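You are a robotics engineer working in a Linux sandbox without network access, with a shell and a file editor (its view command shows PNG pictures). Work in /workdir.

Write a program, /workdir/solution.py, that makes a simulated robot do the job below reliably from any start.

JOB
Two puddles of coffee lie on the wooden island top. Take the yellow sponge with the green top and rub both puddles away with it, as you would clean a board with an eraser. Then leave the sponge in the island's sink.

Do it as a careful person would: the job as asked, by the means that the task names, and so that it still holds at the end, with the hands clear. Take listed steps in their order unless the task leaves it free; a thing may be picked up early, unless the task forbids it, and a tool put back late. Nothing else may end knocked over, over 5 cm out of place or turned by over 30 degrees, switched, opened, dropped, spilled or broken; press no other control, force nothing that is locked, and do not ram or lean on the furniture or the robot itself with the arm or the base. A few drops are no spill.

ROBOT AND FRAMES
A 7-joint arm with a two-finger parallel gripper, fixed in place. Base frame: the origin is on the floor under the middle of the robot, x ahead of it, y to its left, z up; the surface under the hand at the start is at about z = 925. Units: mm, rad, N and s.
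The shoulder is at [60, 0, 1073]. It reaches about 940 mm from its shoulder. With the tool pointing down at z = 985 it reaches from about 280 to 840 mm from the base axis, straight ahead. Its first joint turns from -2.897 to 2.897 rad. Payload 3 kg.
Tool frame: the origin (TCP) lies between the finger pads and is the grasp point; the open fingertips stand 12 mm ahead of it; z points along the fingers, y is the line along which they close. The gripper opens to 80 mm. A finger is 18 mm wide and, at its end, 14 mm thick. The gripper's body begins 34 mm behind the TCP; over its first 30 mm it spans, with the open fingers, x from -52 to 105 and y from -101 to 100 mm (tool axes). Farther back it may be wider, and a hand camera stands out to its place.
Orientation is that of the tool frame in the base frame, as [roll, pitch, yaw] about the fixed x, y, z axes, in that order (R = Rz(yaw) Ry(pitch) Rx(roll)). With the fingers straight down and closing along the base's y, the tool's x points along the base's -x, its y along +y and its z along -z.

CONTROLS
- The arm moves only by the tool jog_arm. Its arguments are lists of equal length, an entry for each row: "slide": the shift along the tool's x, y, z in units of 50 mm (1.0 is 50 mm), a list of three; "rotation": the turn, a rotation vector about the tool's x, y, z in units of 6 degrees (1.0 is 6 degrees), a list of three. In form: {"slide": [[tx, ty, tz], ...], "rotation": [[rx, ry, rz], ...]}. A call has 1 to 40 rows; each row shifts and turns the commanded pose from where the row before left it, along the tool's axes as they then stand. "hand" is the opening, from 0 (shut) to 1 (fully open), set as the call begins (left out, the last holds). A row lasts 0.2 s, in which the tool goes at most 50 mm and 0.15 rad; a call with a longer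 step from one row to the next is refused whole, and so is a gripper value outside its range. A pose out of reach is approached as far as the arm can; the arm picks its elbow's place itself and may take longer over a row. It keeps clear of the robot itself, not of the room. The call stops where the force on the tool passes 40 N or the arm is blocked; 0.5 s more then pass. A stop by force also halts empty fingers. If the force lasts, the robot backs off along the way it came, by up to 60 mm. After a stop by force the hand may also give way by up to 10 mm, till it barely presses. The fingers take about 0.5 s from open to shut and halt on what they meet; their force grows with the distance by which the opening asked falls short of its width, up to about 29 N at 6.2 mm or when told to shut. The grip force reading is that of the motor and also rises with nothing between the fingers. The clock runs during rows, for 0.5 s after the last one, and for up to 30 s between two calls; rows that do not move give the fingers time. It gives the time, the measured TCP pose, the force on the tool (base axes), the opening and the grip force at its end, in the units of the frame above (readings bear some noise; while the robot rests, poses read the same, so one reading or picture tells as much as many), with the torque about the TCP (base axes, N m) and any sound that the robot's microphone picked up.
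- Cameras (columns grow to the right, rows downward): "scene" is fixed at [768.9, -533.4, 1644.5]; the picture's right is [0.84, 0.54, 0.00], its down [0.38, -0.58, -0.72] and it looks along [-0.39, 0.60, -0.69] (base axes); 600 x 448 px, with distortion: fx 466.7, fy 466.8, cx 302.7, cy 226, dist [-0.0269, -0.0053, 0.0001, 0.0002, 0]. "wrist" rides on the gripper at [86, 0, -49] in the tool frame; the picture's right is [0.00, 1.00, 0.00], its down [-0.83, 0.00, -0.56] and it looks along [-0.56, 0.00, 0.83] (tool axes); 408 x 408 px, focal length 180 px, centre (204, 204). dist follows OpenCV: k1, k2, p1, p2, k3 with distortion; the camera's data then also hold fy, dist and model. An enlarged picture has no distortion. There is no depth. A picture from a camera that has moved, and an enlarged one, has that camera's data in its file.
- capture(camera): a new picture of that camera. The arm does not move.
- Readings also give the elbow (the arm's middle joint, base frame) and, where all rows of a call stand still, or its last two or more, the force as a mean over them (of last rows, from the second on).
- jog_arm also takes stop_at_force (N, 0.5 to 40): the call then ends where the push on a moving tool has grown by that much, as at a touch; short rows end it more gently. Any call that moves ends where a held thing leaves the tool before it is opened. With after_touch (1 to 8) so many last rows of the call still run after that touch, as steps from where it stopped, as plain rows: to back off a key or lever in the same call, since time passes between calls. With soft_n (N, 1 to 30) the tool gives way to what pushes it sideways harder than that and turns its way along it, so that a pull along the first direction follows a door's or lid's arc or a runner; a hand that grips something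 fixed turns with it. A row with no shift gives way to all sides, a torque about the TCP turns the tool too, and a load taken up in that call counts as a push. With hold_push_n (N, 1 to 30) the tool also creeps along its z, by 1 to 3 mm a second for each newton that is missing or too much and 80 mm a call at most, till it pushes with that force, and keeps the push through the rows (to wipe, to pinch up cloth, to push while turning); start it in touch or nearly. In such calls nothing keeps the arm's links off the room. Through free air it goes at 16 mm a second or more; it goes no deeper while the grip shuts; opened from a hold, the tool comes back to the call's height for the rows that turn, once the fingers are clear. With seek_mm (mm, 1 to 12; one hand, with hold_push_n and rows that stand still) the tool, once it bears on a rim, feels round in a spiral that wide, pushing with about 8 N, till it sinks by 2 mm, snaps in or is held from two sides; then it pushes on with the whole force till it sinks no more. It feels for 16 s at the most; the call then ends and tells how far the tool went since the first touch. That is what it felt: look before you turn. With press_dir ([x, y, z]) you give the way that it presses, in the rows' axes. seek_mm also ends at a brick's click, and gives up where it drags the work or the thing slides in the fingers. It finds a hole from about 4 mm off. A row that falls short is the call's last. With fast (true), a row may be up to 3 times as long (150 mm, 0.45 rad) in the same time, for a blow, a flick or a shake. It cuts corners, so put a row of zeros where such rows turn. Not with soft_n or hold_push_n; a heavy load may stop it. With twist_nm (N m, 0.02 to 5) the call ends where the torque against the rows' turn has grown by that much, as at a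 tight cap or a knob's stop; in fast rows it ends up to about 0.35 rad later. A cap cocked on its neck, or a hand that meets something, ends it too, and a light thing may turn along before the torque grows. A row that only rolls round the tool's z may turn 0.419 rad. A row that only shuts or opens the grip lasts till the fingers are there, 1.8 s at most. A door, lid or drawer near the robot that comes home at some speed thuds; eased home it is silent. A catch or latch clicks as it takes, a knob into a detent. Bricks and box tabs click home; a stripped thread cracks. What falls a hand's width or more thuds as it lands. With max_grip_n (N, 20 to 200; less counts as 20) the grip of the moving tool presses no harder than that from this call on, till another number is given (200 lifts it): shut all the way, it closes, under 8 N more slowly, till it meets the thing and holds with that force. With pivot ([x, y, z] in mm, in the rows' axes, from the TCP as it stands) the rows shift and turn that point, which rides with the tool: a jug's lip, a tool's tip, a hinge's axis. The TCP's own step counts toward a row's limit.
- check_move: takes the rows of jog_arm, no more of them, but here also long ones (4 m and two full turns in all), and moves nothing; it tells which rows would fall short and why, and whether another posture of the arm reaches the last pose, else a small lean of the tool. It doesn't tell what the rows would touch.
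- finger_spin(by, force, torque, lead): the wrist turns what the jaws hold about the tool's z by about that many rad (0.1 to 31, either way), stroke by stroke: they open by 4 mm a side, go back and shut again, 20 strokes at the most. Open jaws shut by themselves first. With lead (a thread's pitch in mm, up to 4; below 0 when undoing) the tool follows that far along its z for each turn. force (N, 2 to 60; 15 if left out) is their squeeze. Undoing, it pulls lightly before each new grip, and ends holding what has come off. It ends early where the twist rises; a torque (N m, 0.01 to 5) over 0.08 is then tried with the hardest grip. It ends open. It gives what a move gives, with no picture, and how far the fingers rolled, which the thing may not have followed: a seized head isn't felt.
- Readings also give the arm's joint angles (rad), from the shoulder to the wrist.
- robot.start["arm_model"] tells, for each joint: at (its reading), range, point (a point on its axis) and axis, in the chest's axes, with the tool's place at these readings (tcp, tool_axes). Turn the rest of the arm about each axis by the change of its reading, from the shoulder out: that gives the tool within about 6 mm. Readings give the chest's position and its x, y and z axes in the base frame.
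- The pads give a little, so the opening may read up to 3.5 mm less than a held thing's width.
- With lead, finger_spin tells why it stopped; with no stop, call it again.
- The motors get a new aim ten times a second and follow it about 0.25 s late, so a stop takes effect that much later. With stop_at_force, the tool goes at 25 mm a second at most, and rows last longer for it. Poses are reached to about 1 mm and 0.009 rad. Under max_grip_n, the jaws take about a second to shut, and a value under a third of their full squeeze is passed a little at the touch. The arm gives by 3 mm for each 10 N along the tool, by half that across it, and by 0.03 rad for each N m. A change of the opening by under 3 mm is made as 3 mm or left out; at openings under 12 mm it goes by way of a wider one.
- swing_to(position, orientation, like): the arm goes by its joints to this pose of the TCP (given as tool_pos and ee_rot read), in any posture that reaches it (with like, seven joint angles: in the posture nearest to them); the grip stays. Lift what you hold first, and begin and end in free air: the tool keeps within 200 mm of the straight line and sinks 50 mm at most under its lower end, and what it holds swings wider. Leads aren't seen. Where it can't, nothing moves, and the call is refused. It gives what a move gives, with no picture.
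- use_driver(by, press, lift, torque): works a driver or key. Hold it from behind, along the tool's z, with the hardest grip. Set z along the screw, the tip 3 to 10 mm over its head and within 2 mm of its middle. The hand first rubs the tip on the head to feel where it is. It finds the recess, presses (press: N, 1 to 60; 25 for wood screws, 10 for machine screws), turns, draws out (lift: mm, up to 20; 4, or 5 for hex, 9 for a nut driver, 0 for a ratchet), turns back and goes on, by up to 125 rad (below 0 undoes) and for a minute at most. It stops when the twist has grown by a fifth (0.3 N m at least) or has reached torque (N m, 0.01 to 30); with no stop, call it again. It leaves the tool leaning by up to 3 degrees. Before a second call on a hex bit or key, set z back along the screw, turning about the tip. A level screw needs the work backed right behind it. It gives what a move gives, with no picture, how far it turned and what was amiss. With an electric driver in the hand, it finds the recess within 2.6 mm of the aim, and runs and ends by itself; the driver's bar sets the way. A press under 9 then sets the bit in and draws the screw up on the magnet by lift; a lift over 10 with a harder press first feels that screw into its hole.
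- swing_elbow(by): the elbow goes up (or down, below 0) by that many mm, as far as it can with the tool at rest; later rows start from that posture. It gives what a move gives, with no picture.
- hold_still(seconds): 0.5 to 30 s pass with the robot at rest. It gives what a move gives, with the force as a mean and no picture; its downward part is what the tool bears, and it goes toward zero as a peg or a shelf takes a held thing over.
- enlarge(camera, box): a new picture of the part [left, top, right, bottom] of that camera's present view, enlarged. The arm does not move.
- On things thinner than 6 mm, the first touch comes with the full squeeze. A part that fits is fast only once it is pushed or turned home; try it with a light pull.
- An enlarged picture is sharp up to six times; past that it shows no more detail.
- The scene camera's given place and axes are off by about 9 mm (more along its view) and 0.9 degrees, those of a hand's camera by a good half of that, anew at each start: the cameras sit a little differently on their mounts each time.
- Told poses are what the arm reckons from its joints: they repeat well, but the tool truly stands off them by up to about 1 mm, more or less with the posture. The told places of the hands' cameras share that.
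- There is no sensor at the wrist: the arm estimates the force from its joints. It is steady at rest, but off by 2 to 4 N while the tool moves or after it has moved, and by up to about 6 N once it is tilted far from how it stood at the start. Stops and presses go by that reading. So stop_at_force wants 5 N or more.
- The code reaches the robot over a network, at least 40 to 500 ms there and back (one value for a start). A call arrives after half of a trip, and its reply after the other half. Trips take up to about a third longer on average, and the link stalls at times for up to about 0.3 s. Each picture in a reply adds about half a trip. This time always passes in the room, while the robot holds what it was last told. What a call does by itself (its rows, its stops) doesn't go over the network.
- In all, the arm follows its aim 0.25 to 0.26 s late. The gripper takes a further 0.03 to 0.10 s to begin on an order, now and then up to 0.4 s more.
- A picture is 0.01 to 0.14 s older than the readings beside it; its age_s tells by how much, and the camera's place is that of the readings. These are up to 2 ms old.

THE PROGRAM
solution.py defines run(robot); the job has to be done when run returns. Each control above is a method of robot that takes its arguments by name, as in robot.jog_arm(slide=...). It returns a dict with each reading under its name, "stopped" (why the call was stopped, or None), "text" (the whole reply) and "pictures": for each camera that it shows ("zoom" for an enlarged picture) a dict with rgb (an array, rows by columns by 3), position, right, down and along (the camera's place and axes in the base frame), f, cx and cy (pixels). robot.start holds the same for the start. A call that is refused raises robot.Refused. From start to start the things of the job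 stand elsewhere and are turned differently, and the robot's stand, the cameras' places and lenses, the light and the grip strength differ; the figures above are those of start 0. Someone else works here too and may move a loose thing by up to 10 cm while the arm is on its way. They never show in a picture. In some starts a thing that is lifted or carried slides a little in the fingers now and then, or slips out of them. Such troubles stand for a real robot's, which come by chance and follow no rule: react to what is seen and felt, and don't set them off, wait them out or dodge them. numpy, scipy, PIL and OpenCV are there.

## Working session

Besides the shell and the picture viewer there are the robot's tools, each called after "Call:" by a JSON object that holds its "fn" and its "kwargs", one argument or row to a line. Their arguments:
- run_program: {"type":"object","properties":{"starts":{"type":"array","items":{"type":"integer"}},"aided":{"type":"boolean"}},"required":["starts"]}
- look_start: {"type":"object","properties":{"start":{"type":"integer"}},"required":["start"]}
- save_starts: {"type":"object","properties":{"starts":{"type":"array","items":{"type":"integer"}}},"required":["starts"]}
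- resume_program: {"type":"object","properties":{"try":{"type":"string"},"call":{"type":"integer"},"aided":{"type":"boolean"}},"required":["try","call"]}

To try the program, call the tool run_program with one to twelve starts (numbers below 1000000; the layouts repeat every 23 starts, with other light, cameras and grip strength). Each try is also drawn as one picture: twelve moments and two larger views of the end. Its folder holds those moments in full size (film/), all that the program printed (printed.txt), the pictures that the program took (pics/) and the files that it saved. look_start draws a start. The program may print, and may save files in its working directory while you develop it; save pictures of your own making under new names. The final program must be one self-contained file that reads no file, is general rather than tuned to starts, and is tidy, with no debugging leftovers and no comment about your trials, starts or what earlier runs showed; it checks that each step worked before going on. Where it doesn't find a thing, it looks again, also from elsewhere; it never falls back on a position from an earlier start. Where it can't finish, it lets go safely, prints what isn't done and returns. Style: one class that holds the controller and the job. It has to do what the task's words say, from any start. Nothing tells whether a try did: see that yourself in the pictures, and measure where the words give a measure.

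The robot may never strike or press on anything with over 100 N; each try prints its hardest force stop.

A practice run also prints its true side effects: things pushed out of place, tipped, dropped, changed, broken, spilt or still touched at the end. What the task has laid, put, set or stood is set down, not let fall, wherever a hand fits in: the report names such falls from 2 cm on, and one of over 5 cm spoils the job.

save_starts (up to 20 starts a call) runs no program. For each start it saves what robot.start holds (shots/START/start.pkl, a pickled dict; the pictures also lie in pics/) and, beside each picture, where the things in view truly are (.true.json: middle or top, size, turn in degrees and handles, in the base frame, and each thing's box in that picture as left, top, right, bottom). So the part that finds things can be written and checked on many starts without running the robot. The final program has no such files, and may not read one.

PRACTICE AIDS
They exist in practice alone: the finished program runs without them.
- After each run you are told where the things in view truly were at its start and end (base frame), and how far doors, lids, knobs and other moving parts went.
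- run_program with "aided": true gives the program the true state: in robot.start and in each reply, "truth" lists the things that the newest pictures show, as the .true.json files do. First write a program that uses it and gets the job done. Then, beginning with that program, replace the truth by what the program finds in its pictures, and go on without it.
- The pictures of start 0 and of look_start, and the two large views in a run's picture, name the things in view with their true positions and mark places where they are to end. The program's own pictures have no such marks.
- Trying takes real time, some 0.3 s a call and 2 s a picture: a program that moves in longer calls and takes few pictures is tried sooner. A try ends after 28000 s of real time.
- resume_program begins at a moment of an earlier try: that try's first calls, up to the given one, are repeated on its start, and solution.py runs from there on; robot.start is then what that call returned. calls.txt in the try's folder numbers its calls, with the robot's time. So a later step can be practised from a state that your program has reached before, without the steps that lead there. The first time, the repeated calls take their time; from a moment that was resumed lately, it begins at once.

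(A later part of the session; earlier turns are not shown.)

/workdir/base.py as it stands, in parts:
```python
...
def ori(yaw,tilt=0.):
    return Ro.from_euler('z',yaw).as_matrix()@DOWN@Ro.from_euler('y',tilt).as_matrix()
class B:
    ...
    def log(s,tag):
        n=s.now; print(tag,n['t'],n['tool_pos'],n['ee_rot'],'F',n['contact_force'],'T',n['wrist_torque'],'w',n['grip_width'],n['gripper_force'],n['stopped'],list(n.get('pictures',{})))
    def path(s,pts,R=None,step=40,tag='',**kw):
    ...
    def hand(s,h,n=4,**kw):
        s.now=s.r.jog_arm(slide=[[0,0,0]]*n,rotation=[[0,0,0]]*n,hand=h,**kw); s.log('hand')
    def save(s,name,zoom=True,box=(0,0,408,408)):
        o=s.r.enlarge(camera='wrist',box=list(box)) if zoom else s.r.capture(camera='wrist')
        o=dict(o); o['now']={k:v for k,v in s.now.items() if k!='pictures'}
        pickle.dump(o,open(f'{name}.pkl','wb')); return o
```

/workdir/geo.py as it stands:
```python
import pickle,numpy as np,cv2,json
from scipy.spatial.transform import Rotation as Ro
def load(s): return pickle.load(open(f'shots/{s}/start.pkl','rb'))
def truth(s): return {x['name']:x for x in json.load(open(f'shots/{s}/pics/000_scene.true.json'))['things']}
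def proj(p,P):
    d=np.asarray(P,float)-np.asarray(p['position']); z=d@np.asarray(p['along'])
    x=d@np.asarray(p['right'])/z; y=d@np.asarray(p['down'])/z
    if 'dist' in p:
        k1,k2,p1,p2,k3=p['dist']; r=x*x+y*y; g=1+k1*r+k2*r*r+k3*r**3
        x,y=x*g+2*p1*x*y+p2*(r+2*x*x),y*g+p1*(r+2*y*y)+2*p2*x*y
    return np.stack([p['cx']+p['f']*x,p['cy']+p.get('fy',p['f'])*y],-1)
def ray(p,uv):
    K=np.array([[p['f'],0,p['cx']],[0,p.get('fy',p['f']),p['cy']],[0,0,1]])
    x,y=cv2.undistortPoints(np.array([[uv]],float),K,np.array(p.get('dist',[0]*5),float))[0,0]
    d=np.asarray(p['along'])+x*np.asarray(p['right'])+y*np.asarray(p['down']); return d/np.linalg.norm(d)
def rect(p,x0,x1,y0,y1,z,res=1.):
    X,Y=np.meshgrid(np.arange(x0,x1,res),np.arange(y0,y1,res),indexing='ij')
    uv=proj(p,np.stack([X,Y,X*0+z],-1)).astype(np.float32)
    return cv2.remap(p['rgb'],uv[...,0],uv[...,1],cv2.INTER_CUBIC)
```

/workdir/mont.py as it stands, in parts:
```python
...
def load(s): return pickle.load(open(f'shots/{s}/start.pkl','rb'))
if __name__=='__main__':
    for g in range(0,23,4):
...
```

Call:
{"fn": "run_program", "kwargs": {
  "starts": [0],
  "aided": true
}}

```text
start 0: the program ran to its end; ended at 43 s after 48 calls; force stops 0; side effects: sink sponge is still touched; picture: runs/003_start0/film.png
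truly, at the start (base frame, mm): sponge middle [503.0, 144.0, 941.0]; island sink top [558.0, -155.0, 741.0], turned 0.0 degrees; walnut middle [716.0, 413.0, 946.0], turned -82.0 degrees; dishwasher program dial middle [358.0, 585.0, 777.0], turned to 0.0 degrees (shut 0.0, open 240.0); spoilt apple middle [679.0, 215.0, 946.0], turned 0.0 degrees; walnut middle [729.0, 362.0, 946.0], turned -90.0 degrees; nut dish middle [730.0, 390.0, 946.0], turned -90.0 degrees
truly, at the end (base frame, mm): sponge middle [498.0, 230.0, 1037.0]; island sink top [558.0, -155.0, 741.0], turned 0.0 degrees; spoilt apple middle [679.0, 215.0, 946.0], turned 0.0 degrees; walnut middle [729.0, 362.0, 946.0], turned -90.0 degrees; nut dish middle [730.0, 390.0, 946.0], turned -90.0 degrees; walnut middle [716.0, 413.0, 946.0], turned -82.0 degrees; walnut middle [745.0, 398.0, 945.0], turned -91.0 degrees; mug middle [821.0, 295.0, 971.0], turned 180.0 degrees; dishwasher tablet middle [880.0, 180.0, 938.0], turned 0.0 degrees; dishwasher tablet dish middle [880.0, 170.0, 937.0], turned 0.0 degrees; dishwasher tablet middle [880.0, 160.0, 938.0], turned 0.0 degrees; hand soap dispenser pump middle [836.0, -50.0, 1121.0], slid to -0.0 (shut 0.0, open 13.0); hand soap dispenser middle [845.0, -50.0, 1009.0], turned 0.0 degrees
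truly, parts that move: dishwasher program dial turns from 0 (shut) to 240 (open) degrees: 0 at the start, 0 to 0 on the way, 0 at the end; hand soap dispenser pump slides from 0 (shut) to 13 (open) mm: -0 at the start, -0 to -0 on the way, -0 at the end
0, 229.7, 950.4] [-3.14, 0.0, 3.14] F [-1.0, 1.0, 2.7] T [-0.15, -0.12, -0.05] w 19.5 28.0 None []
probe 24.5 [497.8, 229.9, 948.9] [3.136, -0.004, 3.138] F [-1.2, 1.3, 4.0] T [-0.11, -0.25, -0.03] w 19.5 28.0 None []
probe 25.3 [498.2, 230.1, 947.8] [3.142, 0.002, -3.136] F [-0.6, 2.0, 5.2] T [-0.22, -0.05, -0.14] w 19.7 27.8 None []
probe 26.1 [498.3, 230.0, 946.7] [3.142, 0.003, -3.136] F [-1.0, 1.7, 6.3] T [-0.15, -0.11, -0.11] w 19.7 28.7 None []
probe 26.9 [498.4, 230.2, 945.8] [-3.14, 0.0, 3.138] F [-1.6, 1.4, 10.8] T [-0.18, -0.24, -0.02] w 19.9 28.5 None []
rub 30.3 [498.7, 227.7, 945.6] [-3.138, -0.002, 3.135] F [-2.2, -4.1, 6.9] T [-0.27, -0.26, -0.15] w 19.7 28.5 None []
t: 30.3
tool_pos: [498.7, 227.7, 945.6]
ee_rot: [-3.138, -0.002, 3.135]
contact_force: [-2.2, -4.1, 6.9]
wrist_torque: [-0.27, -0.26, -0.15]
grip_width: 19.7
gripper_force: 28.5
joint angles: [0.651, 0.03, -0.171, 2.391, 0.003, 0.724, 0.485]
elbow: [141.1, 44.1, 1386.0]
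joints allow a turn about the tool's z of: [1.571, -4.014]
chest position: [-0.1, -0.1, 1073.0]
chest axes: [[1.0, 0.0, 0.0001], [0.0, 1.0, 0.0002], [-0.0001, -0.0002, 1.0]]
up 31.7 [497.3, 231.9, 1042.4] [-3.14, -0.004, -3.138] F [-0.3, 0.9, -1.1] T [-0.12, -0.08, -0.05] w 19.3 26.8 None []
 33.4 [498.6, 231.1, 955.7] [3.136, 0.003, 3.138] F [-0.4, 2.9, 0.4] T [-0.21, -0.09, -0.14] w 19.3 26.9 None []
 34.4 [498.8, 230.3, 949.0] [3.135, 0.003, 3.138] F [-1.6, 1.1, 5.4] T [-0.12, -0.16, -0.08] w 19.5 28.2 None []
rub 37.4 [499.5, 228.6, 946.0] [-3.14, 0.003, -3.14] F [-1.2, -2.9, 7.4] T [-0.16, -0.17, -0.16] w 19.7 28.5 None []
t: 37.4
tool_pos: [499.5, 228.6, 946.0]
ee_rot: [-3.14, 0.003, -3.14]
contact_force: [-1.2, -2.9, 7.4]
wrist_torque: [-0.16, -0.17, -0.16]
grip_width: 19.7
gripper_force: 28.5
joint angles: [0.611, 0.03, -0.129, 2.391, 0.0, 0.721, 0.478]
elbow: [141.2, 43.0, 1386.1]
joints allow a turn about the tool's z of: [1.571, -4.014]
chest position: [-0.2, -0.1, 1073.0]
chest axes: [[1.0, 0.0, 0.0002], [0.0, 1.0, 0.0002], [-0.0002, -0.0002, 1.0]]
up 38.8 [498.0, 231.2, 1044.8] [3.142, -0.007, -3.138] F [-1.6, 2.2, 1.9] T [-0.19, -0.23, -0.19] w 19.3 27.2 None []
 40.3 [499.5, 230.6, 959.3] [3.138, 0.005, 3.138] F [-0.6, 1.4, 0.5] T [-0.16, -0.11, -0.22] w 19.3 27.3 None []
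 41.5 [499.0, 230.5, 950.7] [-3.14, -0.002, 3.138] F [-0.1, 1.7, 3.0] T [-0.19, -0.16, 0.04] w 19.5 27.7 None []
up 42.8 [498.0, 230.1, 1047.5] [-3.14, 0.0, -3.137] F [-2.1, 2.4, -1.6] T [-0.23, -0.27, -0.18] w 19.3 27.2 None []
```

```bash
cd /workdir/runs/003_start0; ls . pics; head -48 printed.txt | cut -c1-330
```

```text
.:
above.pkl
calls.txt
down.pkl
film
film.png
grip0.5.pkl
grip0.6.pkl
grip0.68.pkl
grip0.75.pkl
grip0.pkl
lift.pkl
over.pkl
pics
printed.txt
rub0.pkl
rub1.pkl
solution.py
survey.pkl
touch.pkl

pics:
000_scene.json
000_scene.png
000_wrist.json
000_wrist.png
002_zoom.json
002_zoom.png
004_zoom.json
004_zoom.png
006_zoom.json
006_zoom.png
009_wrist.json
009_wrist.png
011_wrist.json
011_wrist.png
014_wrist.json
014_wrist.png
016_wrist.json
016_wrist.png
018_wrist.json
018_wrist.png
020_zoom.json
020_zoom.png
023_zoom.json
023_zoom.png
039_zoom.json
039_zoom.png
040_zoom.json
040_zoom.png
043_zoom.json
043_zoom.png
044_zoom.json
044_zoom.png
051_zoom.json
051_zoom.png
052_zoom.json
052_zoom.png
survey 1.6 [457.5, 244.5, 1150.0] [3.138, -0.002, -3.14] F [-0.3, 1.2, 0.1] T [-0.18, -0.13, -0.1] w 80.0 0.1 None []
t: 1.6
tool_pos: [457.5, 244.5, 1150.0]
ee_rot: [3.138, -0.002, -3.14]
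contact_force: [-0.3, 1.2, 0.1]
wrist_torque: [-0.18, -0.13, -0.1]
grip_width: 80.0
gripper_force: 0.1
joint angles: [0.738, -0.297, -0.169, 2.182, -0.049, 1.253, 0.592]
elbow: [58.9, -20.0, 1399.0]
joints allow a turn about the tool's z of: [1.571, -5.061]
chest position: [0.0, 0.1, 1073.0]
chest axes: [[1.0, 0.0, 0.0], [0.0, 1.0, 0.0], [0.0, 0.0, 1.0]]
1.00 times; it has an f, cx and cy of its own {'position': array([ 371.1,  245.4, 1198.6]), 'right': array([2.e-04, 1.e+00, 2.e-04]), 'down': array([ 8.278e-01, -3.000e-04,  5.610e-01]), 'along': array([ 0.561 ,  0.    , -0.8278]), 'f': 180.4, 'cx': 204.0, 'cy': 204.0, 'age_s': 0.019} (408, 408, 3)
above 3.2 [503.2, 142.7, 1041.2] [-3.142, 0.0, -2.869] F [-1.4, 0.7, 1.6] T [0.04, -0.17, -0.17] w 80.0 0.0 None []
down 4.9 [503.2, 144.4, 948.3] [-3.14, 0.0, -2.873] F [-0.5, 3.1, 0.7] T [-0.34, -0.19, 0.01] w 80.0 0.1 None []
hand 6.7 [502.8, 144.7, 948.3] [-3.14, 0.0, -2.873] F [-0.6, 1.7, 0.2] T [-0.17, -0.16, -0.05] w 60.7 1.4 None []
hand 9.2 [502.8, 144.7, 948.6] [-3.14, 0.0, -2.873] F [-0.6, 1.6, 0.3] T [-0.17, -0.16, -0.05] w 54.6 3.8 stopped in row 4: the held thing left the tool; the commanded pose is now the measured one []
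hand 10.1 [502.9, 144.7, 948.8] [-3.14, 0.0, -2.873] F [-0.7, 1.5, 0.6] T [-0.16, -0.17, -0.05] w 46.6 5.5 stopped in row 2: the held thing left the tool; the commanded pose is now the measured one []
hand 11.1 [503.1, 144.6, 949.1] [-3.14, 0.0, -2.873] F [-0.5, 1.6, 0.5] T [-0.17, -0.16, -0.05] w 41.6 6.7 stopped in row 1: the held thing left the tool; the commanded pose is now the measured one []
hand 13.1 [503.2, 144.6, 949.9] [-3.14, 0.002, -2.873] F [-2.0, 1.5, 1.6] T [-0.01, -0.15, -0.01] w 19.5 27.4 None []
lift 14.6 [502.8, 144.9, 1029.4] [-3.14, 0.002, -2.873] F [-0.6, -1.0, -1.2] T [0.15, -0.06, -0.24] w 19.3 27.3 None []
over 15.9 [498.6, 230.4, 1019.6] [-3.136, 0.0, -3.138] F [-0.7, -1.3, -0.1] T [0.15, -0.18, -0.16] w 19.3 27.0 None []
low 17.1 [497.9, 229.8, 965.2] [-3.138, 0.002, -3.138] F [-1.7, 0.1, 1.0] T [0.06, -0.35, -0.01] w 19.3 27.1 None []
probe 17.9 [498.2, 229.6, 963.1] [3.14, -0.004, 3.136] F [-2.2, 1.9, 0.3] T [-0.09, -0.32, -0.08] w 19.3 27.2 None []
probe 18.7 [497.9, 229.6, 961.2] [3.14, -0.004, -3.138] F [-1.7, 0.6, 0.0] T [-0.08, -0.28, -0.03] w 19.3 27.5 None []
probe 19.5 [498.1, 229.7, 959.1] [-3.141, 0.009, -3.136] F [-1.0, -0.6, 1.2] T [0.02, -0.16, -0.13] w 19.3 27.2 None []
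probe 20.4 [497.8, 229.9, 957.8] [3.138, -0.003, 3.136] F [-1.2, -0.3, 0.4] T [0.07, -0.31, -0.21] w 19.3 27.6 None []
probe 21.2 [497.8, 229.9, 955.3] [-3.136, 0.002, 3.138] F [-0.1, 1.2, -1.1] T [0.02, -0.03, -0.03] w 19.3 28.0 None []
probe 22.0 [497.7, 229.9, 953.7] [3.138, -0.003, -3.138] F [0.0, 1.1, 0.9] T [-0.1, -0.08, -0.05] w 19.3 27.7 None []
probe 22.9 [497.8, 229.9, 951.7] [-3.138, 0.002, 3.14] F [-1.1, 0.7, 2.1] T [0.04, -0.22, -0.11] w 19.5 27.7 None []
probe 23.7 [498.0, 229.7, 950.4] [-3.14, 0.0, 3.14] F [-1.0, 1.0, 2.7] T [-0.15, -0.12, -0.05] w 19.5 28.0 None []
probe 24.5 [497.8, 229.9, 948.9] [3.136, -0.004, 3.138] F [-1.2, 1.3, 4.0] T [-0.11, -0.25, -0.03] w 19.5 28.0 None []
probe 25.3 [498.2, 230.1, 947.8] [3.142, 0.002, -3.136] F [-0.6, 2.0, 5.2] T [-0.22, -0.05, -0.14] w 19.7 27.8 None []
probe 26.1 [498.3, 230.0, 946.7] [3.142, 0.003, -3.136] F [-1.0, 1.7, 6.3] T [-0.15, -0.11, -0.11] w 19.7 28.7 None []
probe 26.9 [498.4, 230.2, 945.8] [-3.14, 0.0, 3.138] F [-1.6, 1.4, 10.8] T [-0.18, -0.24, -0.02] w 19.9 28.5 None []
rub 30.3 [498.7, 227.7, 945.6] [-3.138, -0.002, 3.135] F [-2.2, -4.1, 6.9] T [-0.27, -0.26, -0.15] w 19.7 28.5 None []
t: 30.3
tool_pos: [498.7, 227.7, 945.6]
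ee_rot: [-3.138, -0.002, 3.135]
contact_force: [-2.2, -4.1, 6.9]
wrist_torque: [-0.27, -0.26, -0.15]
grip_width: 19.7
gripper_force: 28.5
joint angles: [0.651, 0.03, -0.171, 2.391, 0.003, 0.724, 0.485]
elbow: [141.1, 44.1, 1386.0]
joints allow a turn about the tool's z of: [1.571, -4.014]
chest position: [-0.1, -0.1, 1073.0]
```

View /workdir/runs/003_start0/film.png

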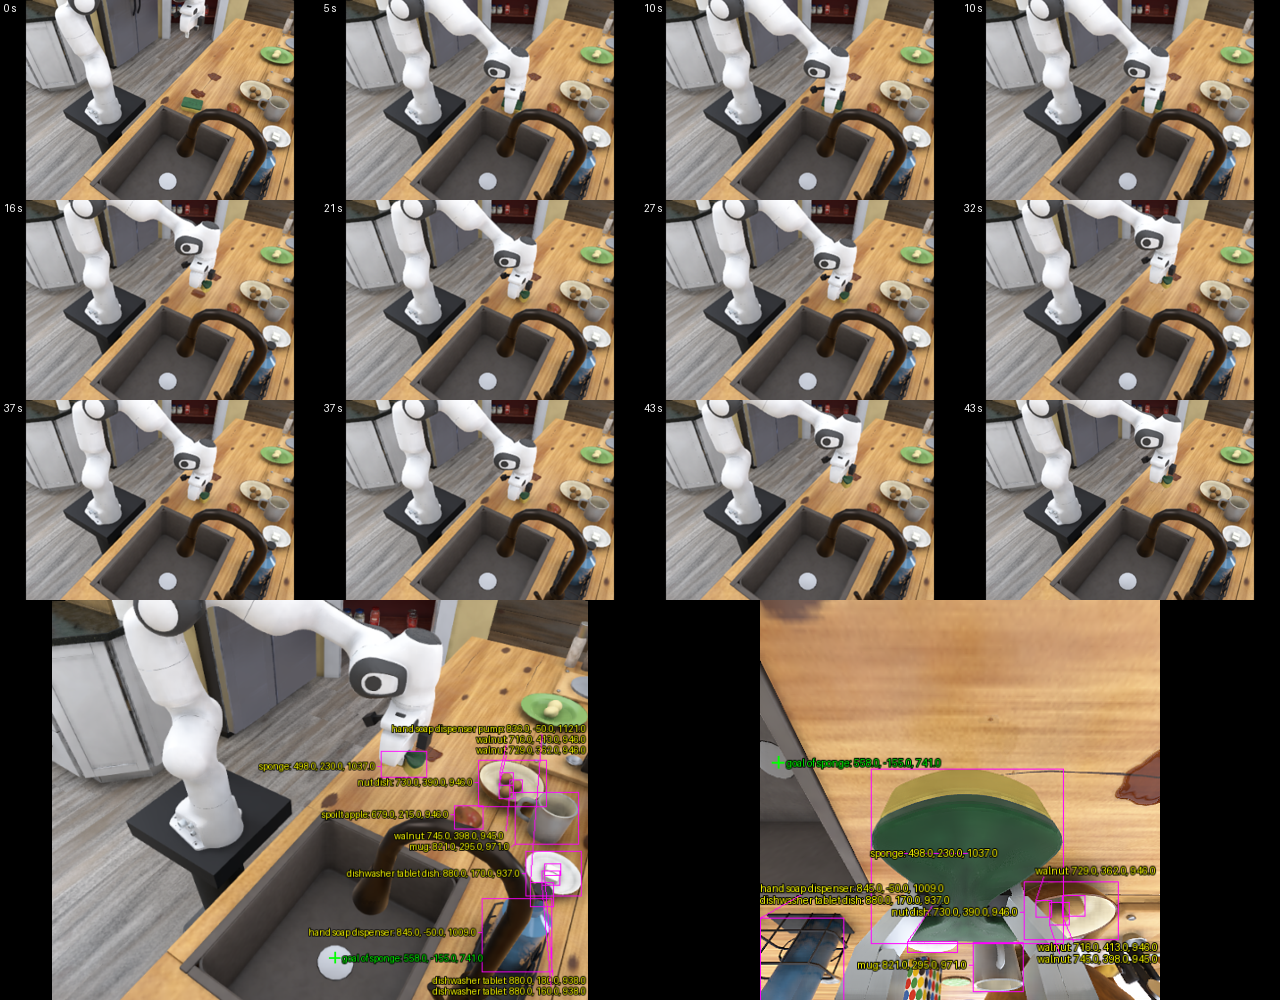

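```bash
cd /workdir; cat > tile.py <<'E'
import sys,cv2,numpy as np,os
def tile(files,out,cols=4,size=408):
    ims=[]
    for f in files:
        im=cv2.imread(f) if isinstance(f,str) else f[1]; name=f if isinstance(f,str) else f[0]
        k=size/max(im.shape[:2]); im=cv2.resize(im,None,fx=k,fy=k,interpolation=cv2.INTER_AREA if k<1 else cv2.INTER_CUBIC)
        c=np.zeros((size,size,3),np.uint8); c[:im.shape[0],:im.shape[1]]=im[:size,:size]
        t=name.replace('runs/','').replace('pics/','').replace('.png','')[-30:]
        cv2.putText(c,t,(3,14),0,.45,(0,0,0),3);cv2.putText(c,t,(3,14),0,.45,(255,255,255),1); ims.append(c)
    while len(ims)%cols: ims.append(ims[0]*0)
    cv2.imwrite(out,np.vstack([np.hstack(ims[i:i+cols]) for i in range(0,len(ims),cols)]))
if __name__=='__main__': tile(sys.argv[3:],'pics/t.png',int(sys.argv[1]),int(sys.argv[2]))
E
python3 tile.py 4 408 runs/003_start0/pics/{002,004,006,011,014,016,020,023,039,043,044,051}_*.png; cat runs/003_start0/calls.txt | cut -c1-150 | head -20
```

```text
1 1.6 s jog_arm
2 1.7 s enlarge
3 3.2 s jog_arm
4 3.3 s enlarge
5 4.9 s jog_arm
6 5.0 s enlarge
7 6.7 s jog_arm
8 6.8 s capture
9 9.2 s jog_arm
10 9.4 s capture
11 10.1 s jog_arm
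12 10.2 s capture
13 11.1 s jog_arm
14 11.2 s capture
15 13.1 s jog_arm
16 13.2 s capture
17 14.6 s jog_arm
18 14.7 s enlarge
19 15.9 s jog_arm
20 16.0 s enlarge
```

View /workdir/pics/t.png

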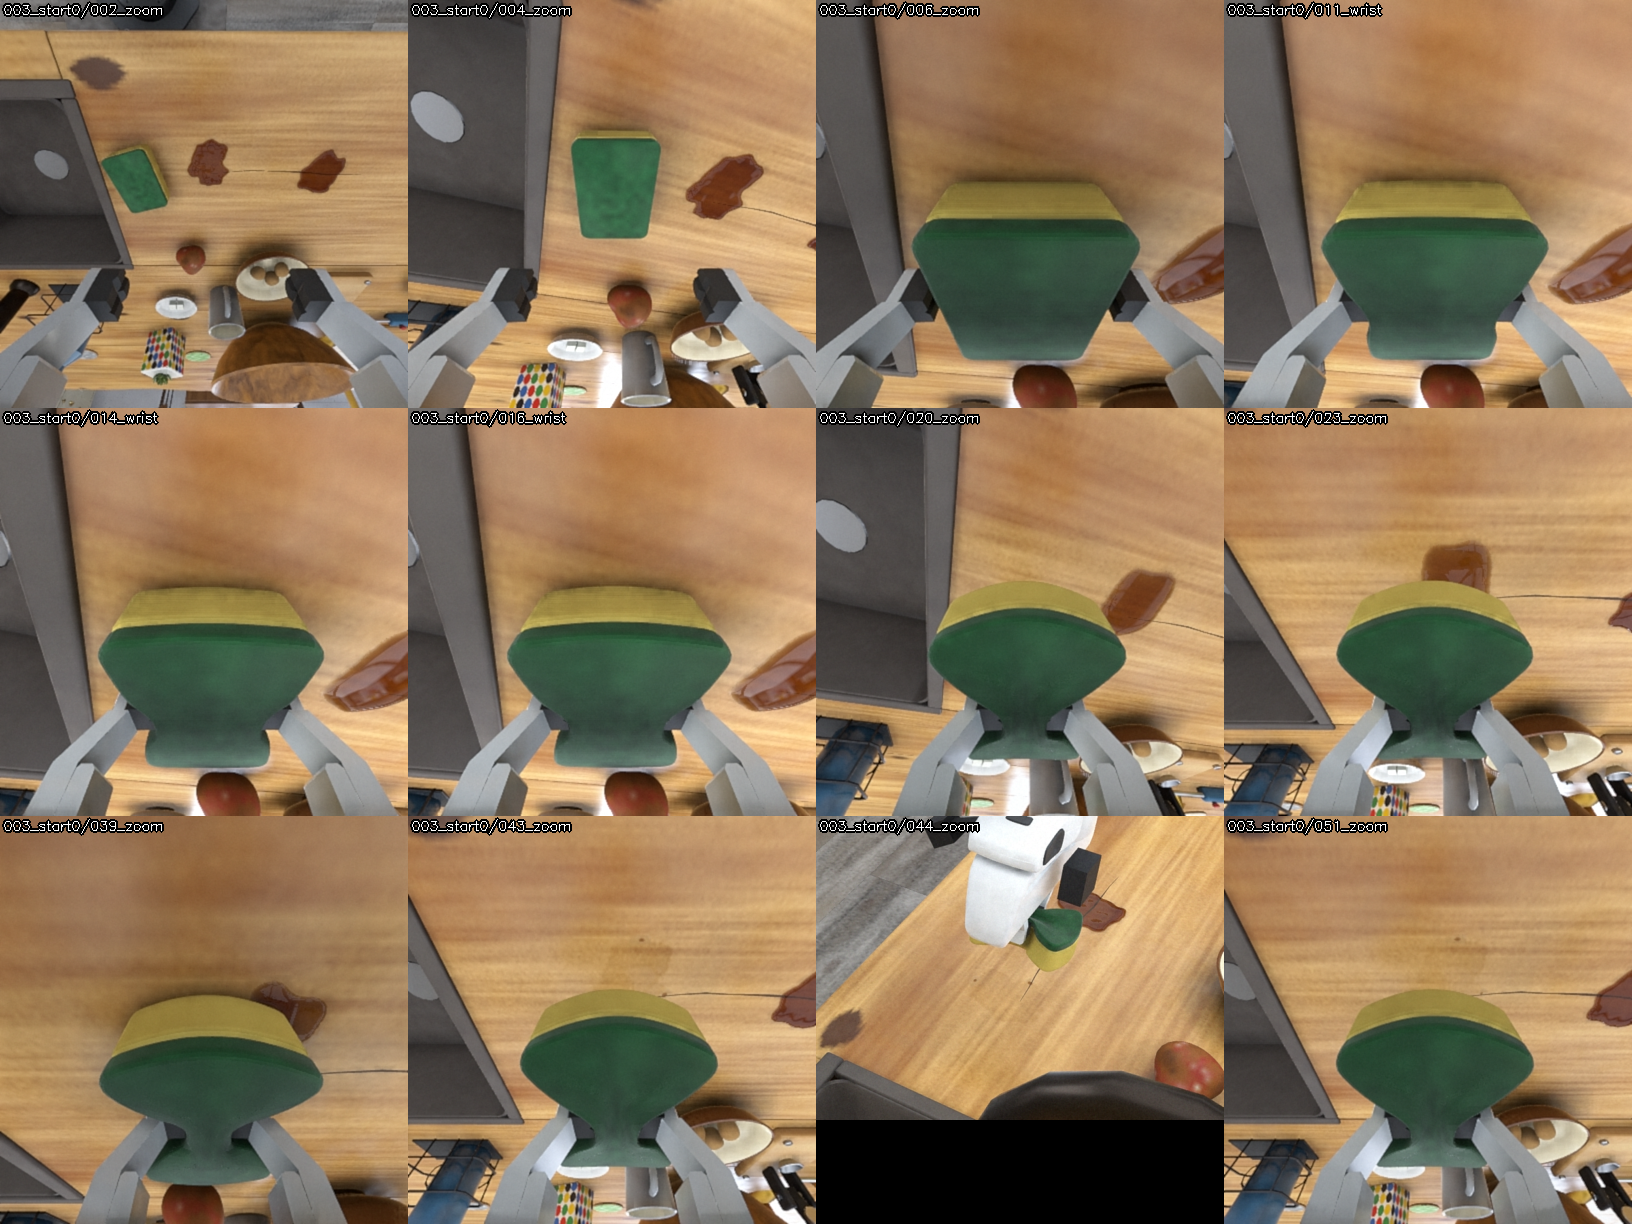

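```bash
cd /workdir; cat base.py > solution.py; cat >> solution.py <<'E'
def run(robot):
    b=B(robot); T={x['name']:x for x in robot.start['truth']}
    def see(name):
        o=b.save(name,False)
        for x in o['truth']:
            if x['name'] in T and 'centre' in x and np.linalg.norm(np.subtract(x['centre'],T[x['name']]['centre']))>4 and x['name'] in('sponge','spoilt apple','nut dish','mug'): print('MOVED',name,x['name'],T[x['name']]['centre'],x['centre'])
            T[x['name']]=x
    sk=np.array(T['island sink']['top'])
    for i,y in enumerate((-150,100,350)):
        b.path([[360,y,1240]],ori(0,-.25),tag='survey'); see(f'survey{i}')
    P=[np.array([sk[0]-62,sk[1]+385,0]),np.array([sk[0]-55,sk[1]+567,0])]
    def pose():
        c=np.array(T['sponge']['corners'])
        e=max([c[1]-c[0],c[2]-c[1]],key=lambda v:np.hypot(*v[:2])); yaw=(np.arctan2(e[1],e[0])+1.4)%np.pi-1.4
        return np.array(T['sponge']['centre']),yaw
    for i,p in enumerate(P):
        b.path([p+[-30,0,1090]],ori(0),tag='pud'); see(f'pud{i}')
    C,yaw=pose()
    b.path([C+[0,0,140]],ori(yaw),tag='above'); see('above0')
    C,yaw=pose()
    b.path([C+[0,0,70]],ori(yaw),tag='above'); see('above1')
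    C,yaw=pose()
    b.path([[C[0],C[1],985]],ori(yaw),step=20,tag='down',hand=.9)
    b.path([[C[0],C[1],948]],ori(yaw),step=5,tag='down',stop_at_force=8); see('down')
    b.hand(0,8,max_grip_n=20); b.hand(0,3)
    b.path([b.p+[0,0,60]],tag='lift',step=20); see('lift')
    for i,p in enumerate(P):
        b.path([p+[0,0,1005]],ori(0),tag='over',step=25)
        for k in range(2):
            b.path([p+[0,0,968]],ori(0),tag='low',step=20)
            b.path([p+[0,0,940]],ori(0),tag='touch',step=4,stop_at_force=5)
            q=b.p
            b.path([q+[-18,-45,0],q+[-18,45,0],q+[0,45,0],q+[0,-45,0],q+[18,-45,0],q+[18,45,0],q],step=15,tag='rub',hold_push_n=8)
            b.path([p+[0,0,1005]],ori(0),tag='up',step=20)
            b.path([p+[60,0,1030]],ori(0),tag='up',step=20); see(f'rub{i}{k}')
    G=np.array([sk[0]+10,sk[1]+55,0])
    b.path([G+[0,0,1005]],ori(0),tag='oversink',step=25); see('oversink')
    b.path([G+[0,0,800]],ori(0),tag='insink',step=20); see('insink')
    b.path([G+[0,0,750]],ori(0),tag='touch',step=4,stop_at_force=5)
    b.hand(.9,5); see('released')
    b.path([G+[0,0,860]],ori(0),tag='out',step=20); see('out0')
    b.path([G+[0,0,1005]],ori(0),tag='out',step=20); see('out1')
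E
cp solution.py aided1.py; python3 -c "
from base import *
print(ori(0,-.25)@[-.56,0,.83])"
```

```text
[ 0.74793624  0.         -0.66565109]
```

Call:
{"fn": "run_program", "kwargs": {
  "starts": [8,15],
  "aided": true
}}

```text
start 8: the program ran to its end; ended at 101 s after 58 calls; force stops 0; side effects: none; picture: runs/004_start8/film.png
truly, at the start (base frame, mm): sponge middle [686.0, 257.0, 941.0]; island sink top [658.0, -105.0, 741.0], turned 0.0 degrees
truly, at the end (base frame, mm): sponge middle [668.0, -50.0, 757.0]; island sink top [658.0, -105.0, 741.0], turned 0.0 degrees; hand soap dispenser middle [945.0, 0.0, 1009.0], turned 0.0 degrees; wire caddy middle [945.0, -27.0, 964.0], turned 0.0 degrees; hand soap dispenser pump middle [936.0, 0.0, 1121.0], slid to -0.0 (shut 0.0, open 13.0); spoilt apple middle [779.0, 265.0, 946.0], turned 0.0 degrees; dish soap dispenser middle [980.0, -330.0, 1010.0], turned 0.0 degrees; dishwasher tablet dish middle [980.0, 220.0, 937.0], turned 0.0 degrees; soap saucer middle [980.0, -330.0, 937.0], turned 0.0 degrees
truly, parts that move: nutcracker lever turns from 0 (shut) to 70 (open) degrees: 0 at the start, 0 to 0 on the way, 0 at the end; hand soap dispenser pump slides from 0 (shut) to 13 (open) mm: -0 at the start, -0 to -0 on the way, -0 at the end
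F [-0.2, -1.6, -0.7] T [0.08, -0.06, 0.12] w 24.9 15.9 None []
touch 61.5 [603.4, 461.2, 950.3] [-3.136, 0.0, -3.141] F [-1.6, -0.6, 0.6] T [0.05, -0.03, 0.18] w 24.9 15.7 stopped in row 7: the force on the tool changed by as much as was asked; the commanded pose now lies on the row's line, as far along as the tool got []
rub 68.1 [603.0, 463.9, 943.6] [3.14, 0.005, -3.14] F [1.5, 3.5, 5.9] T [0.19, 0.08, -0.07] w 25.2 16.7 None []
up 69.4 [602.9, 459.5, 1000.0] [-3.138, -0.002, -3.14] F [0.2, 0.0, -1.0] T [-0.07, -0.12, -0.16] w 24.9 15.8 None []
up 70.8 [663.1, 462.5, 1029.6] [-3.138, -0.004, -3.14] F [-1.7, -1.8, -1.2] T [0.0, -0.39, 0.05] w 24.9 16.6 None []
MOVED rub10 sponge [656.0, 281.0, 1021.0] [663.0, 463.0, 1020.0]
low 72.5 [603.1, 462.6, 968.8] [3.14, 0.005, -3.14] F [-0.5, -1.9, -0.2] T [0.29, -0.35, 0.19] w 24.9 16.2 None []
touch 74.7 [603.2, 462.6, 948.4] [-3.14, 0.0, -3.14] F [-0.2, -2.1, 0.8] T [0.3, -0.05, 0.03] w 24.9 16.4 stopped in row 8: the force on the tool changed by as much as was asked; the commanded pose now lies on the row's line, as far along as the tool got []
rub 81.2 [603.3, 464.3, 943.5] [3.133, 0.002, 3.14] F [0.1, 4.7, 7.6] T [0.12, -0.15, 0.37] w 25.2 16.9 None []
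up 82.6 [603.1, 460.0, 1000.3] [-3.131, -0.003, 3.138] F [0.5, -0.9, -1.1] T [0.07, -0.01, -0.08] w 24.9 16.1 None []
up 84.0 [662.9, 462.6, 1029.7] [-3.141, -0.002, 3.14] F [-1.5, -1.7, -1.5] T [0.24, -0.23, 0.2] w 24.9 15.8 None []
oversink 88.9 [670.2, -49.2, 1003.5] [-3.141, -0.002, 3.14] F [0.4, -2.1, -0.8] T [0.25, 0.01, 0.27] w 24.9 16.2 None []
MOVED oversink sponge [663.0, 463.0, 1021.0] [670.0, -49.0, 994.0]
insink 91.8 [669.0, -50.5, 800.3] [-3.14, 0.005, -3.135] F [-0.5, -2.0, -0.8] T [0.08, -0.17, 0.13] w 24.9 16.3 None []
MOVED insink sponge [670.0, -49.0, 994.0] [669.0, -50.0, 791.0]
touch 94.7 [668.5, -50.2, 764.9] [3.136, -0.002, 3.14] F [-0.3, -1.4, 0.1] T [0.3, -0.19, 0.03] w 24.9 16.2 stopped in row 11: the force on the tool changed by as much as was asked; the commanded pose now lies on the row's line, as far along as the tool got []
hand 96.7 [668.4, -50.2, 765.2] [3.136, -0.002, 3.14] F [-0.2, -1.3, -1.0] T [0.28, -0.19, 0.03] w 72.0 0.0 None []
MOVED released sponge [669.0, -50.0, 791.0] [668.0, -50.0, 757.0]
out 98.3 [667.3, -49.6, 859.6] [-3.138, 0.007, 3.14] F [-0.2, -0.3, -2.1] T [0.09, -0.18, 0.03] w 72.0 0.1 None []
out 100.6 [668.3, -50.8, 1005.4] [-3.14, -0.003, 3.14] F [0.0, -2.4, -2.6] T [0.3, 0.02, -0.03] w 72.0 0.0 None []

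start 15: the program ran to its end; ended at 108 s after 58 calls; force stops 0; side effects: none; picture: runs/004_start15/film.png
truly, at the start (base frame, mm): sponge middle [795.0, 66.0, 941.0]; island sink top [658.0, -205.0, 741.0], turned 0.0 degrees
truly, at the end (base frame, mm): sponge middle [668.0, -150.0, 757.0]; island sink top [658.0, -205.0, 741.0], turned 0.0 degrees; island tap middle [897.0, -300.0, 1026.0], turned to -0.0 degrees (shut 0.0, open 60.0); hand soap dispenser middle [945.0, -100.0, 1009.0], turned 0.0 degrees; wire caddy middle [945.0, -127.0, 964.0], turned 0.0 degrees; hand soap dispenser pump middle [936.0, -100.0, 1121.0], slid to -0.0 (shut 0.0, open 13.0); spoilt apple middle [779.0, 165.0, 946.0], turned 0.0 degrees; dishwasher tablet middle [980.0, 110.0, 938.0], turned 0.0 degrees; dishwasher tablet dish middle [980.0, 120.0, 937.0], turned 0.0 degrees; dish soap dispenser middle [980.0, -430.0, 1010.0], turned 0.0 degrees; dishwasher tablet middle [980.0, 130.0, 938.0], turned 0.0 degrees; soap saucer middle [980.0, -430.0, 937.0], turned 0.0 degrees; dish soap dispenser pump middle [971.0, -430.0, 1122.0], slid to -0.0 (shut 0.0, open 13.0)
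truly, parts that move: nutcracker lever turns from 0 (shut) to 70 (open) degrees: 0 at the start, 0 to 0 on the way, 0 at the end; hand soap dispenser pump slides from 0 (shut) to 13 (open) mm: -0 at the start, -0 to -0 on the way, -0 at the end; island tap turns from 0 (shut) to 60 (open) degrees: -0 at the start, -0 to -0 on the way, -0 at the end; dish soap dispenser pump slides from 0 (shut) to 13 (open) mm: -0 at the start, -0 to -0 on the way, -0 at the end
0, 3.14] F [-1.0, -3.3, -0.8] T [0.47, -0.2, 0.19] w 22.6 20.1 None []
touch 64.2 [602.8, 362.4, 949.3] [-3.134, -0.004, 3.14] F [1.0, -1.1, 1.8] T [0.18, 0.0, 0.13] w 22.6 19.7 stopped in row 7: the force on the tool changed by as much as was asked; the commanded pose now lies on the row's line, as far along as the tool got []
rub 71.0 [603.5, 362.6, 944.4] [3.14, 0.0, -3.141] F [3.9, 3.6, 7.8] T [0.2, 0.15, 0.0] w 22.8 19.7 None []
up 72.6 [602.7, 361.4, 1000.6] [-3.135, -0.004, 3.139] F [0.2, -2.8, -1.9] T [0.47, -0.13, -0.02] w 22.6 19.5 None []
up 74.1 [663.2, 362.1, 1029.9] [-3.141, -0.003, -3.142] F [-1.6, -0.2, -0.1] T [0.03, -0.29, -0.06] w 22.6 19.2 None []
MOVED rub10 sponge [656.0, 180.0, 1022.0] [663.0, 362.0, 1021.0]
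low 76.3 [603.0, 362.1, 968.2] [3.14, -0.002, -3.142] F [0.0, 1.5, 1.6] T [-0.13, -0.3, -0.09] w 22.6 19.7 None []
touch 78.6 [603.2, 361.7, 948.4] [3.14, 0.005, 3.141] F [0.6, -0.6, 0.9] T [-0.03, -0.15, 0.03] w 22.6 19.3 stopped in row 8: the force on the tool changed by as much as was asked; the commanded pose now lies on the row's line, as far along as the tool got []
rub 85.4 [603.7, 363.8, 944.5] [3.135, 0.012, -3.14] F [2.9, 4.5, 8.6] T [0.08, 0.18, 0.0] w 22.8 19.7 None []
up 87.0 [603.3, 360.0, 1000.2] [-3.133, -0.011, -3.14] F [-1.3, 0.2, 0.8] T [0.09, -0.29, 0.21] w 22.6 19.1 None []
up 88.6 [662.6, 362.2, 1029.9] [-3.14, 0.005, 3.135] F [0.3, -2.1, -0.4] T [0.12, -0.08, 0.02] w 22.6 19.7 None []
oversink 93.9 [670.8, -150.5, 1003.1] [3.14, -0.002, -3.135] F [0.3, -1.1, 0.6] T [0.15, 0.04, 0.06] w 22.6 19.2 None []
MOVED oversink sponge [662.0, 362.0, 1022.0] [670.0, -150.0, 995.0]
insink 97.3 [668.2, -150.0, 800.4] [3.14, 0.007, 3.138] F [-0.8, 0.3, -0.3] T [0.22, -0.15, 0.19] w 22.6 19.4 None []
MOVED insink sponge [670.0, -150.0, 995.0] [668.0, -150.0, 792.0]
touch 100.5 [668.5, -150.1, 765.8] [3.14, -0.003, 3.138] F [1.4, -2.0, 0.5] T [0.26, 0.04, 0.05] w 22.6 20.0 stopped in row 11: the force on the tool changed by as much as was asked; the commanded pose now lies on the row's line, as far along as the tool got []
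hand 102.7 [668.5, -150.1, 765.9] [3.14, -0.003, -3.137] F [1.8, -1.5, 0.0] T [0.21, 0.09, 0.04] w 71.8 0.1 None []
MOVED released sponge [668.0, -150.0, 792.0] [668.0, -150.0, 757.0]
out 104.9 [667.5, -150.0, 859.9] [3.14, -0.002, 3.138] F [-0.3, 0.6, 0.5] T [0.1, -0.23, 0.09] w 71.8 0.1 None []
out 107.6 [667.7, -149.8, 1004.0] [3.14, 0.0, 3.14] F [1.1, 1.1, 2.1] T [0.07, 0.0, 0.14] w 71.8 0.0 None []
```

```bash
cd /workdir; ls runs/004_start15/pics | grep png | tr '\n' ' '; python3 tile.py 5 330 $(ls runs/004_start15/pics/*wrist.png | tail -n +2 | head -20); cp pics/t.png pics/t1.png
```

```text
000_scene.png 000_wrist.png 002_wrist.png 004_wrist.png 007_wrist.png 010_wrist.png 012_wrist.png 015_wrist.png 017_wrist.png 021_wrist.png 026_wrist.png 035_wrist.png 043_wrist.png 052_wrist.png 060_wrist.png 063_wrist.png 065_wrist.png 069_wrist.png 071_wrist.png 074_wrist.png 
```

View /workdir/pics/t1.png

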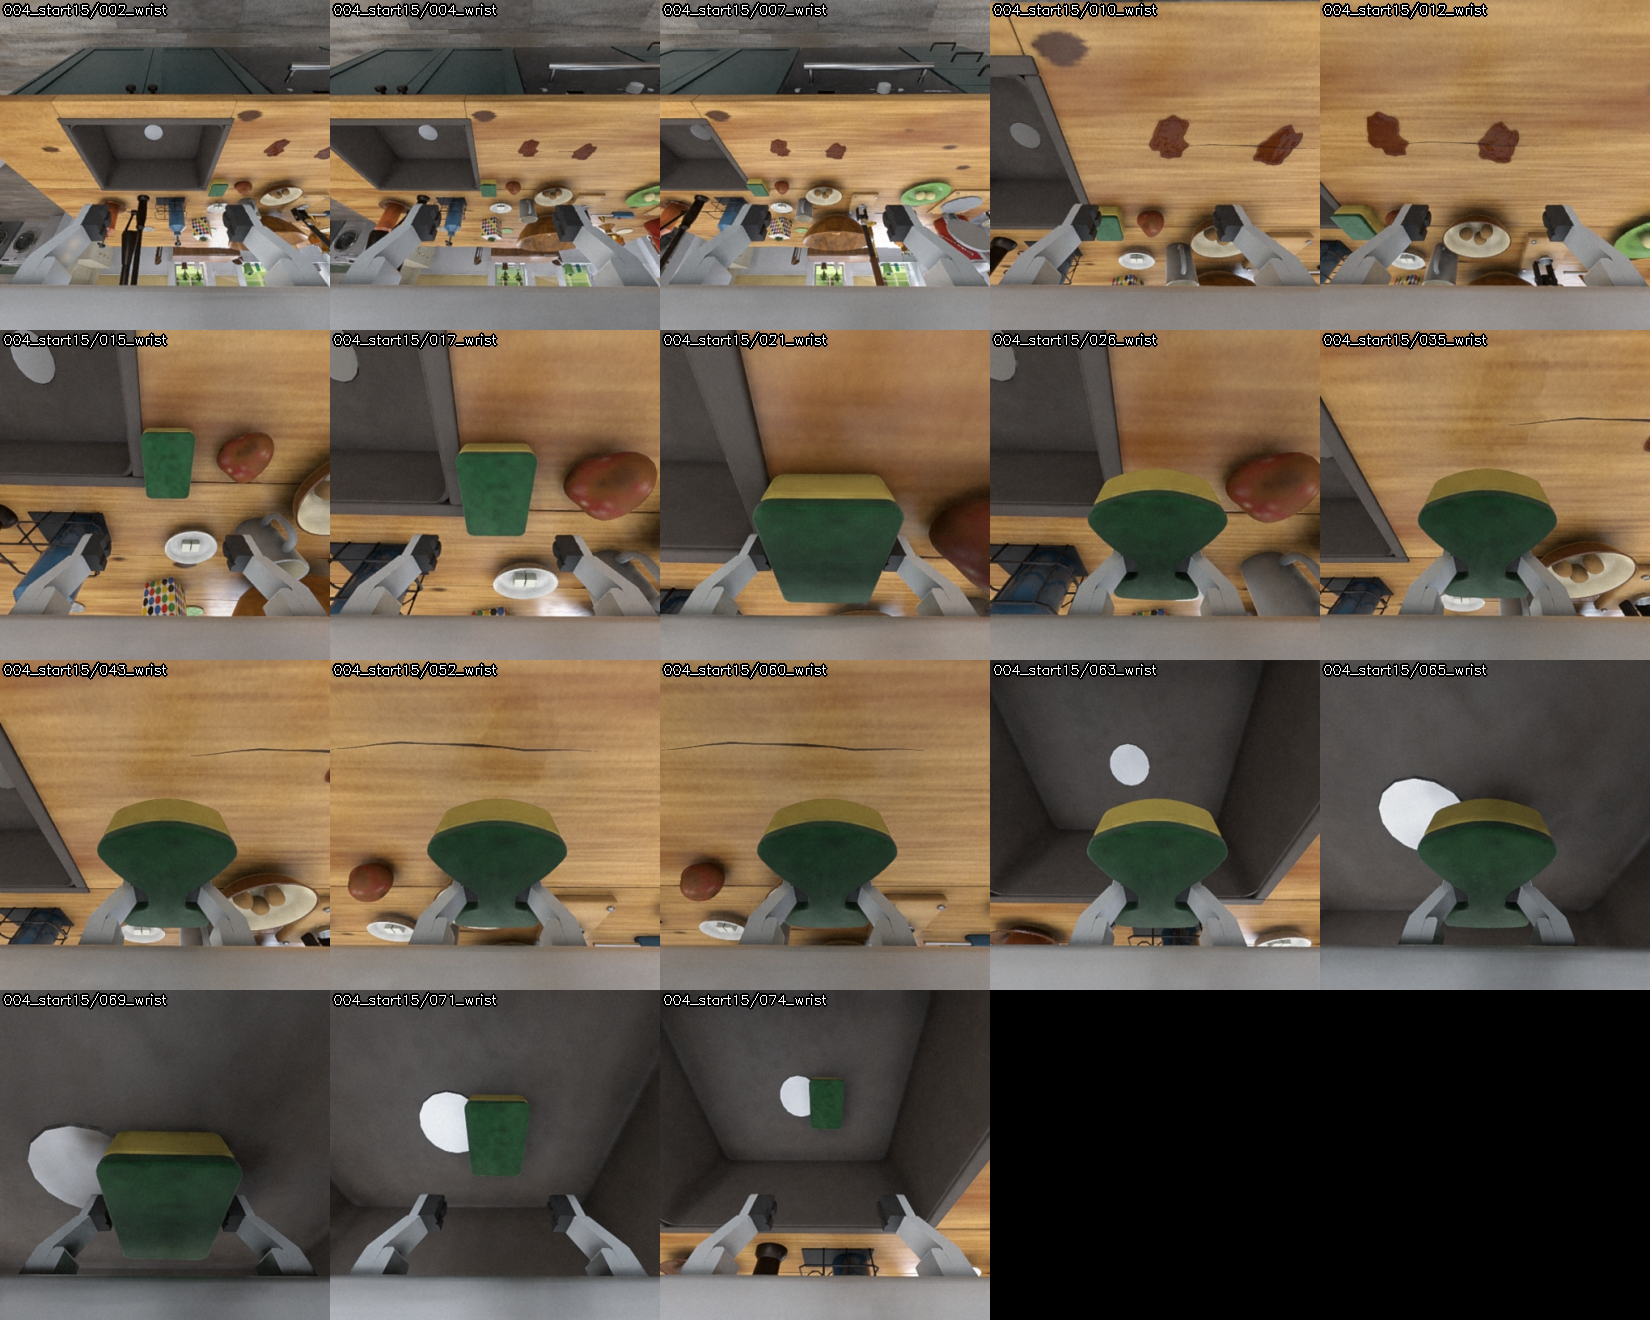

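```bash
cd /workdir; python3 - <<'E'
s=open('base.py').read()
s=s.replace("n=s.now; print(tag,","n=s.now; print(tag,").replace("list(n.get('pictures',{})))","file=open('log.txt','a'))")
open('base.py','w').write(s)
a=open('aided1.py').read(); a=a[a.index('def run'):]
a=a.replace("print('MOVED',name,x['name'],T[x['name']]['centre'],x['centre'])","print('MOVED',name,x['name'],T[x['name']]['centre'],x['centre'],file=open('log.txt','a'))")
a=a.replace("b.path([[360,y,1240]],ori(0,-.25)","b.path([[420,y,1240]],ori(0,-.1)")
e=a.replace("range(2):","range(6):").replace("see(f'rub{i}{k}')","b.path([p+[60,0,1030]],ori(0)); see(f'rub{i}{k}')")
open('aided2.py','w').write(s+a); open('solution.py','w').write(s+e)
E
```

```text
(no output)
```

Call:
{"fn": "run_program", "kwargs": {
  "starts": [24],
  "aided": true
}}

```text
start 24: the program ran to its end; ended at 212 s after 118 calls; force stops 0; side effects: none; picture: runs/005_start24/film.png
truly, at the start (base frame, mm): sponge middle [576.0, 197.0, 941.0]; island sink top [558.0, -155.0, 741.0], turned 0.0 degrees
truly, at the end (base frame, mm): sponge middle [568.0, -100.0, 757.0]; island sink top [558.0, -155.0, 741.0], turned 0.0 degrees; island tap middle [797.0, -250.0, 1026.0], turned to -0.0 degrees (shut 0.0, open 60.0); hand soap dispenser middle [845.0, -50.0, 1009.0], turned 0.0 degrees; wire caddy middle [845.0, -77.0, 964.0], turned 0.0 degrees; hand soap dispenser pump middle [836.0, -50.0, 1121.0], slid to -0.0 (shut 0.0, open 13.0); spoilt apple middle [679.0, 215.0, 946.0], turned 0.0 degrees; dishwasher tablet dish middle [880.0, 170.0, 937.0], turned 0.0 degrees; dish soap dispenser middle [880.0, -380.0, 1010.0], turned 0.0 degrees; soap saucer middle [880.0, -380.0, 937.0],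 turned 0.0 degrees
truly, parts that move: hand soap dispenser pump slides from 0 (shut) to 13 (open) mm: -0 at the start, -0 to -0 on the way, -0 at the end; island tap turns from 0 (shut) to 60 (open) degrees: -0 at the start, -0 to -0 on the way, -0 at the end; nutcracker lever turns from 0 (shut) to 70 (open) degrees: 0 at the start, 0 to 0 on the way, 0 at the end
```

```bash
cd /workdir; grep -E "^(rub|touch)" runs/005_start24/log.txt | cut -c1-120 | head -8; python3 - <<'E'
from geo import *
d='runs/005_start24/'
sk=[558,-155]; P=[(sk[0]-62,sk[1]+385),(sk[0]-55,sk[1]+567)]
rows=[]
for i,p in enumerate(P):
    ims=[rect(pickle.load(open(d+f'rub{i}{k}.pkl','rb'))['pictures']['wrist'],p[0]-75,p[0]+60,p[1]-110,p[1]+110,925,.85) for k in range(6)]
    ref=np.log(cv2.GaussianBlur(ims[-1].astype(np.float32),(0,0),3)+5)
    df=[]
    for im in ims:
        D=np.log(cv2.GaussianBlur(im.astype(np.float32),(0,0),3)+5)-ref; D-=np.median(D,(0,1))
        print(i,np.percentile(D.reshape(-1,3),[1,99],axis=0).round(3).tolist())
        df.append(np.clip(128+D*1200,0,255).astype(np.uint8))
    rows+=[np.hstack(ims),np.hstack(df)]
cv2.imwrite('pics/t.png',np.vstack(rows)[...,::-1])
E
```

```text
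touch 29.5 [496.5, 229.7, 949.3] [-3.14, 0.004, -3.141] F [-1.2, -0.9, 1.6] T [0.05, 0.15, 0.02] w 23.8 17.9 stopped in 
rub 36.1 [497.0, 232.3, 944.4] [3.14, 0.005, 3.142] F [1.8, 5.0, 8.7] T [-0.09, 0.07, 0.09] w 24.1 18.6 None
touch 43.3 [496.2, 229.9, 949.7] [3.138, 0.001, 3.14] F [-0.9, 0.8, 0.6] T [-0.13, -0.11, 0.16] w 23.8 18.6 stopped in r
rub 49.9 [496.7, 231.4, 944.3] [3.135, 0.0, -3.14] F [1.2, 4.9, 7.9] T [0.11, 0.15, 0.18] w 24.1 18.1 None
touch 57.4 [496.9, 230.6, 948.8] [-3.141, -0.002, -3.142] F [0.6, 0.3, 1.9] T [-0.08, 0.29, 0.27] w 23.8 17.6 stopped in
rub 64.5 [497.1, 232.2, 944.2] [3.136, 0.004, -3.142] F [0.8, 4.6, 8.2] T [-0.03, 0.12, 0.18] w 24.1 18.3 None
touch 72.0 [496.1, 229.8, 948.8] [3.137, 0.0, -3.142] F [0.2, 0.0, 2.0] T [0.2, 0.21, 0.17] w 23.8 17.9 stopped in row 8
rub 78.5 [496.5, 231.2, 944.5] [3.137, 0.003, -3.14] F [1.8, 4.0, 7.5] T [0.1, 0.05, 0.1] w 24.1 17.9 None
0 [[-0.051, -0.076, -0.119], [0.41, 0.381, 0.339]]
0 [[-0.041, -0.034, -0.079], [0.107, 0.101, 0.095]]
0 [[-0.027, -0.026, -0.043], [0.125, 0.113, 0.096]]
0 [[-0.03, -0.027, -0.057], [0.392, 0.369, 0.325]]
0 [[-0.012, -0.013, -0.023], [0.345, 0.33, 0.297]]
0 [[0.0, 0.0, 0.0], [0.0, 0.0, 0.0]]
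1 [[-0.055, -0.087, -0.133], [0.436, 0.415, 0.365]]
1 [[-0.02, -0.027, -0.038], [0.443, 0.425, 0.37]]
1 [[-0.053, -0.054, -0.055], [0.287, 0.27, 0.238]]
1 [[-0.019, -0.015, -0.038], [0.428, 0.409, 0.363]]
1 [[-0.299, -0.264, -0.24], [0.081, 0.083, 0.087]]
1 [[0.0, 0.0, 0.0], [0.0, 0.0, 0.0]]
```

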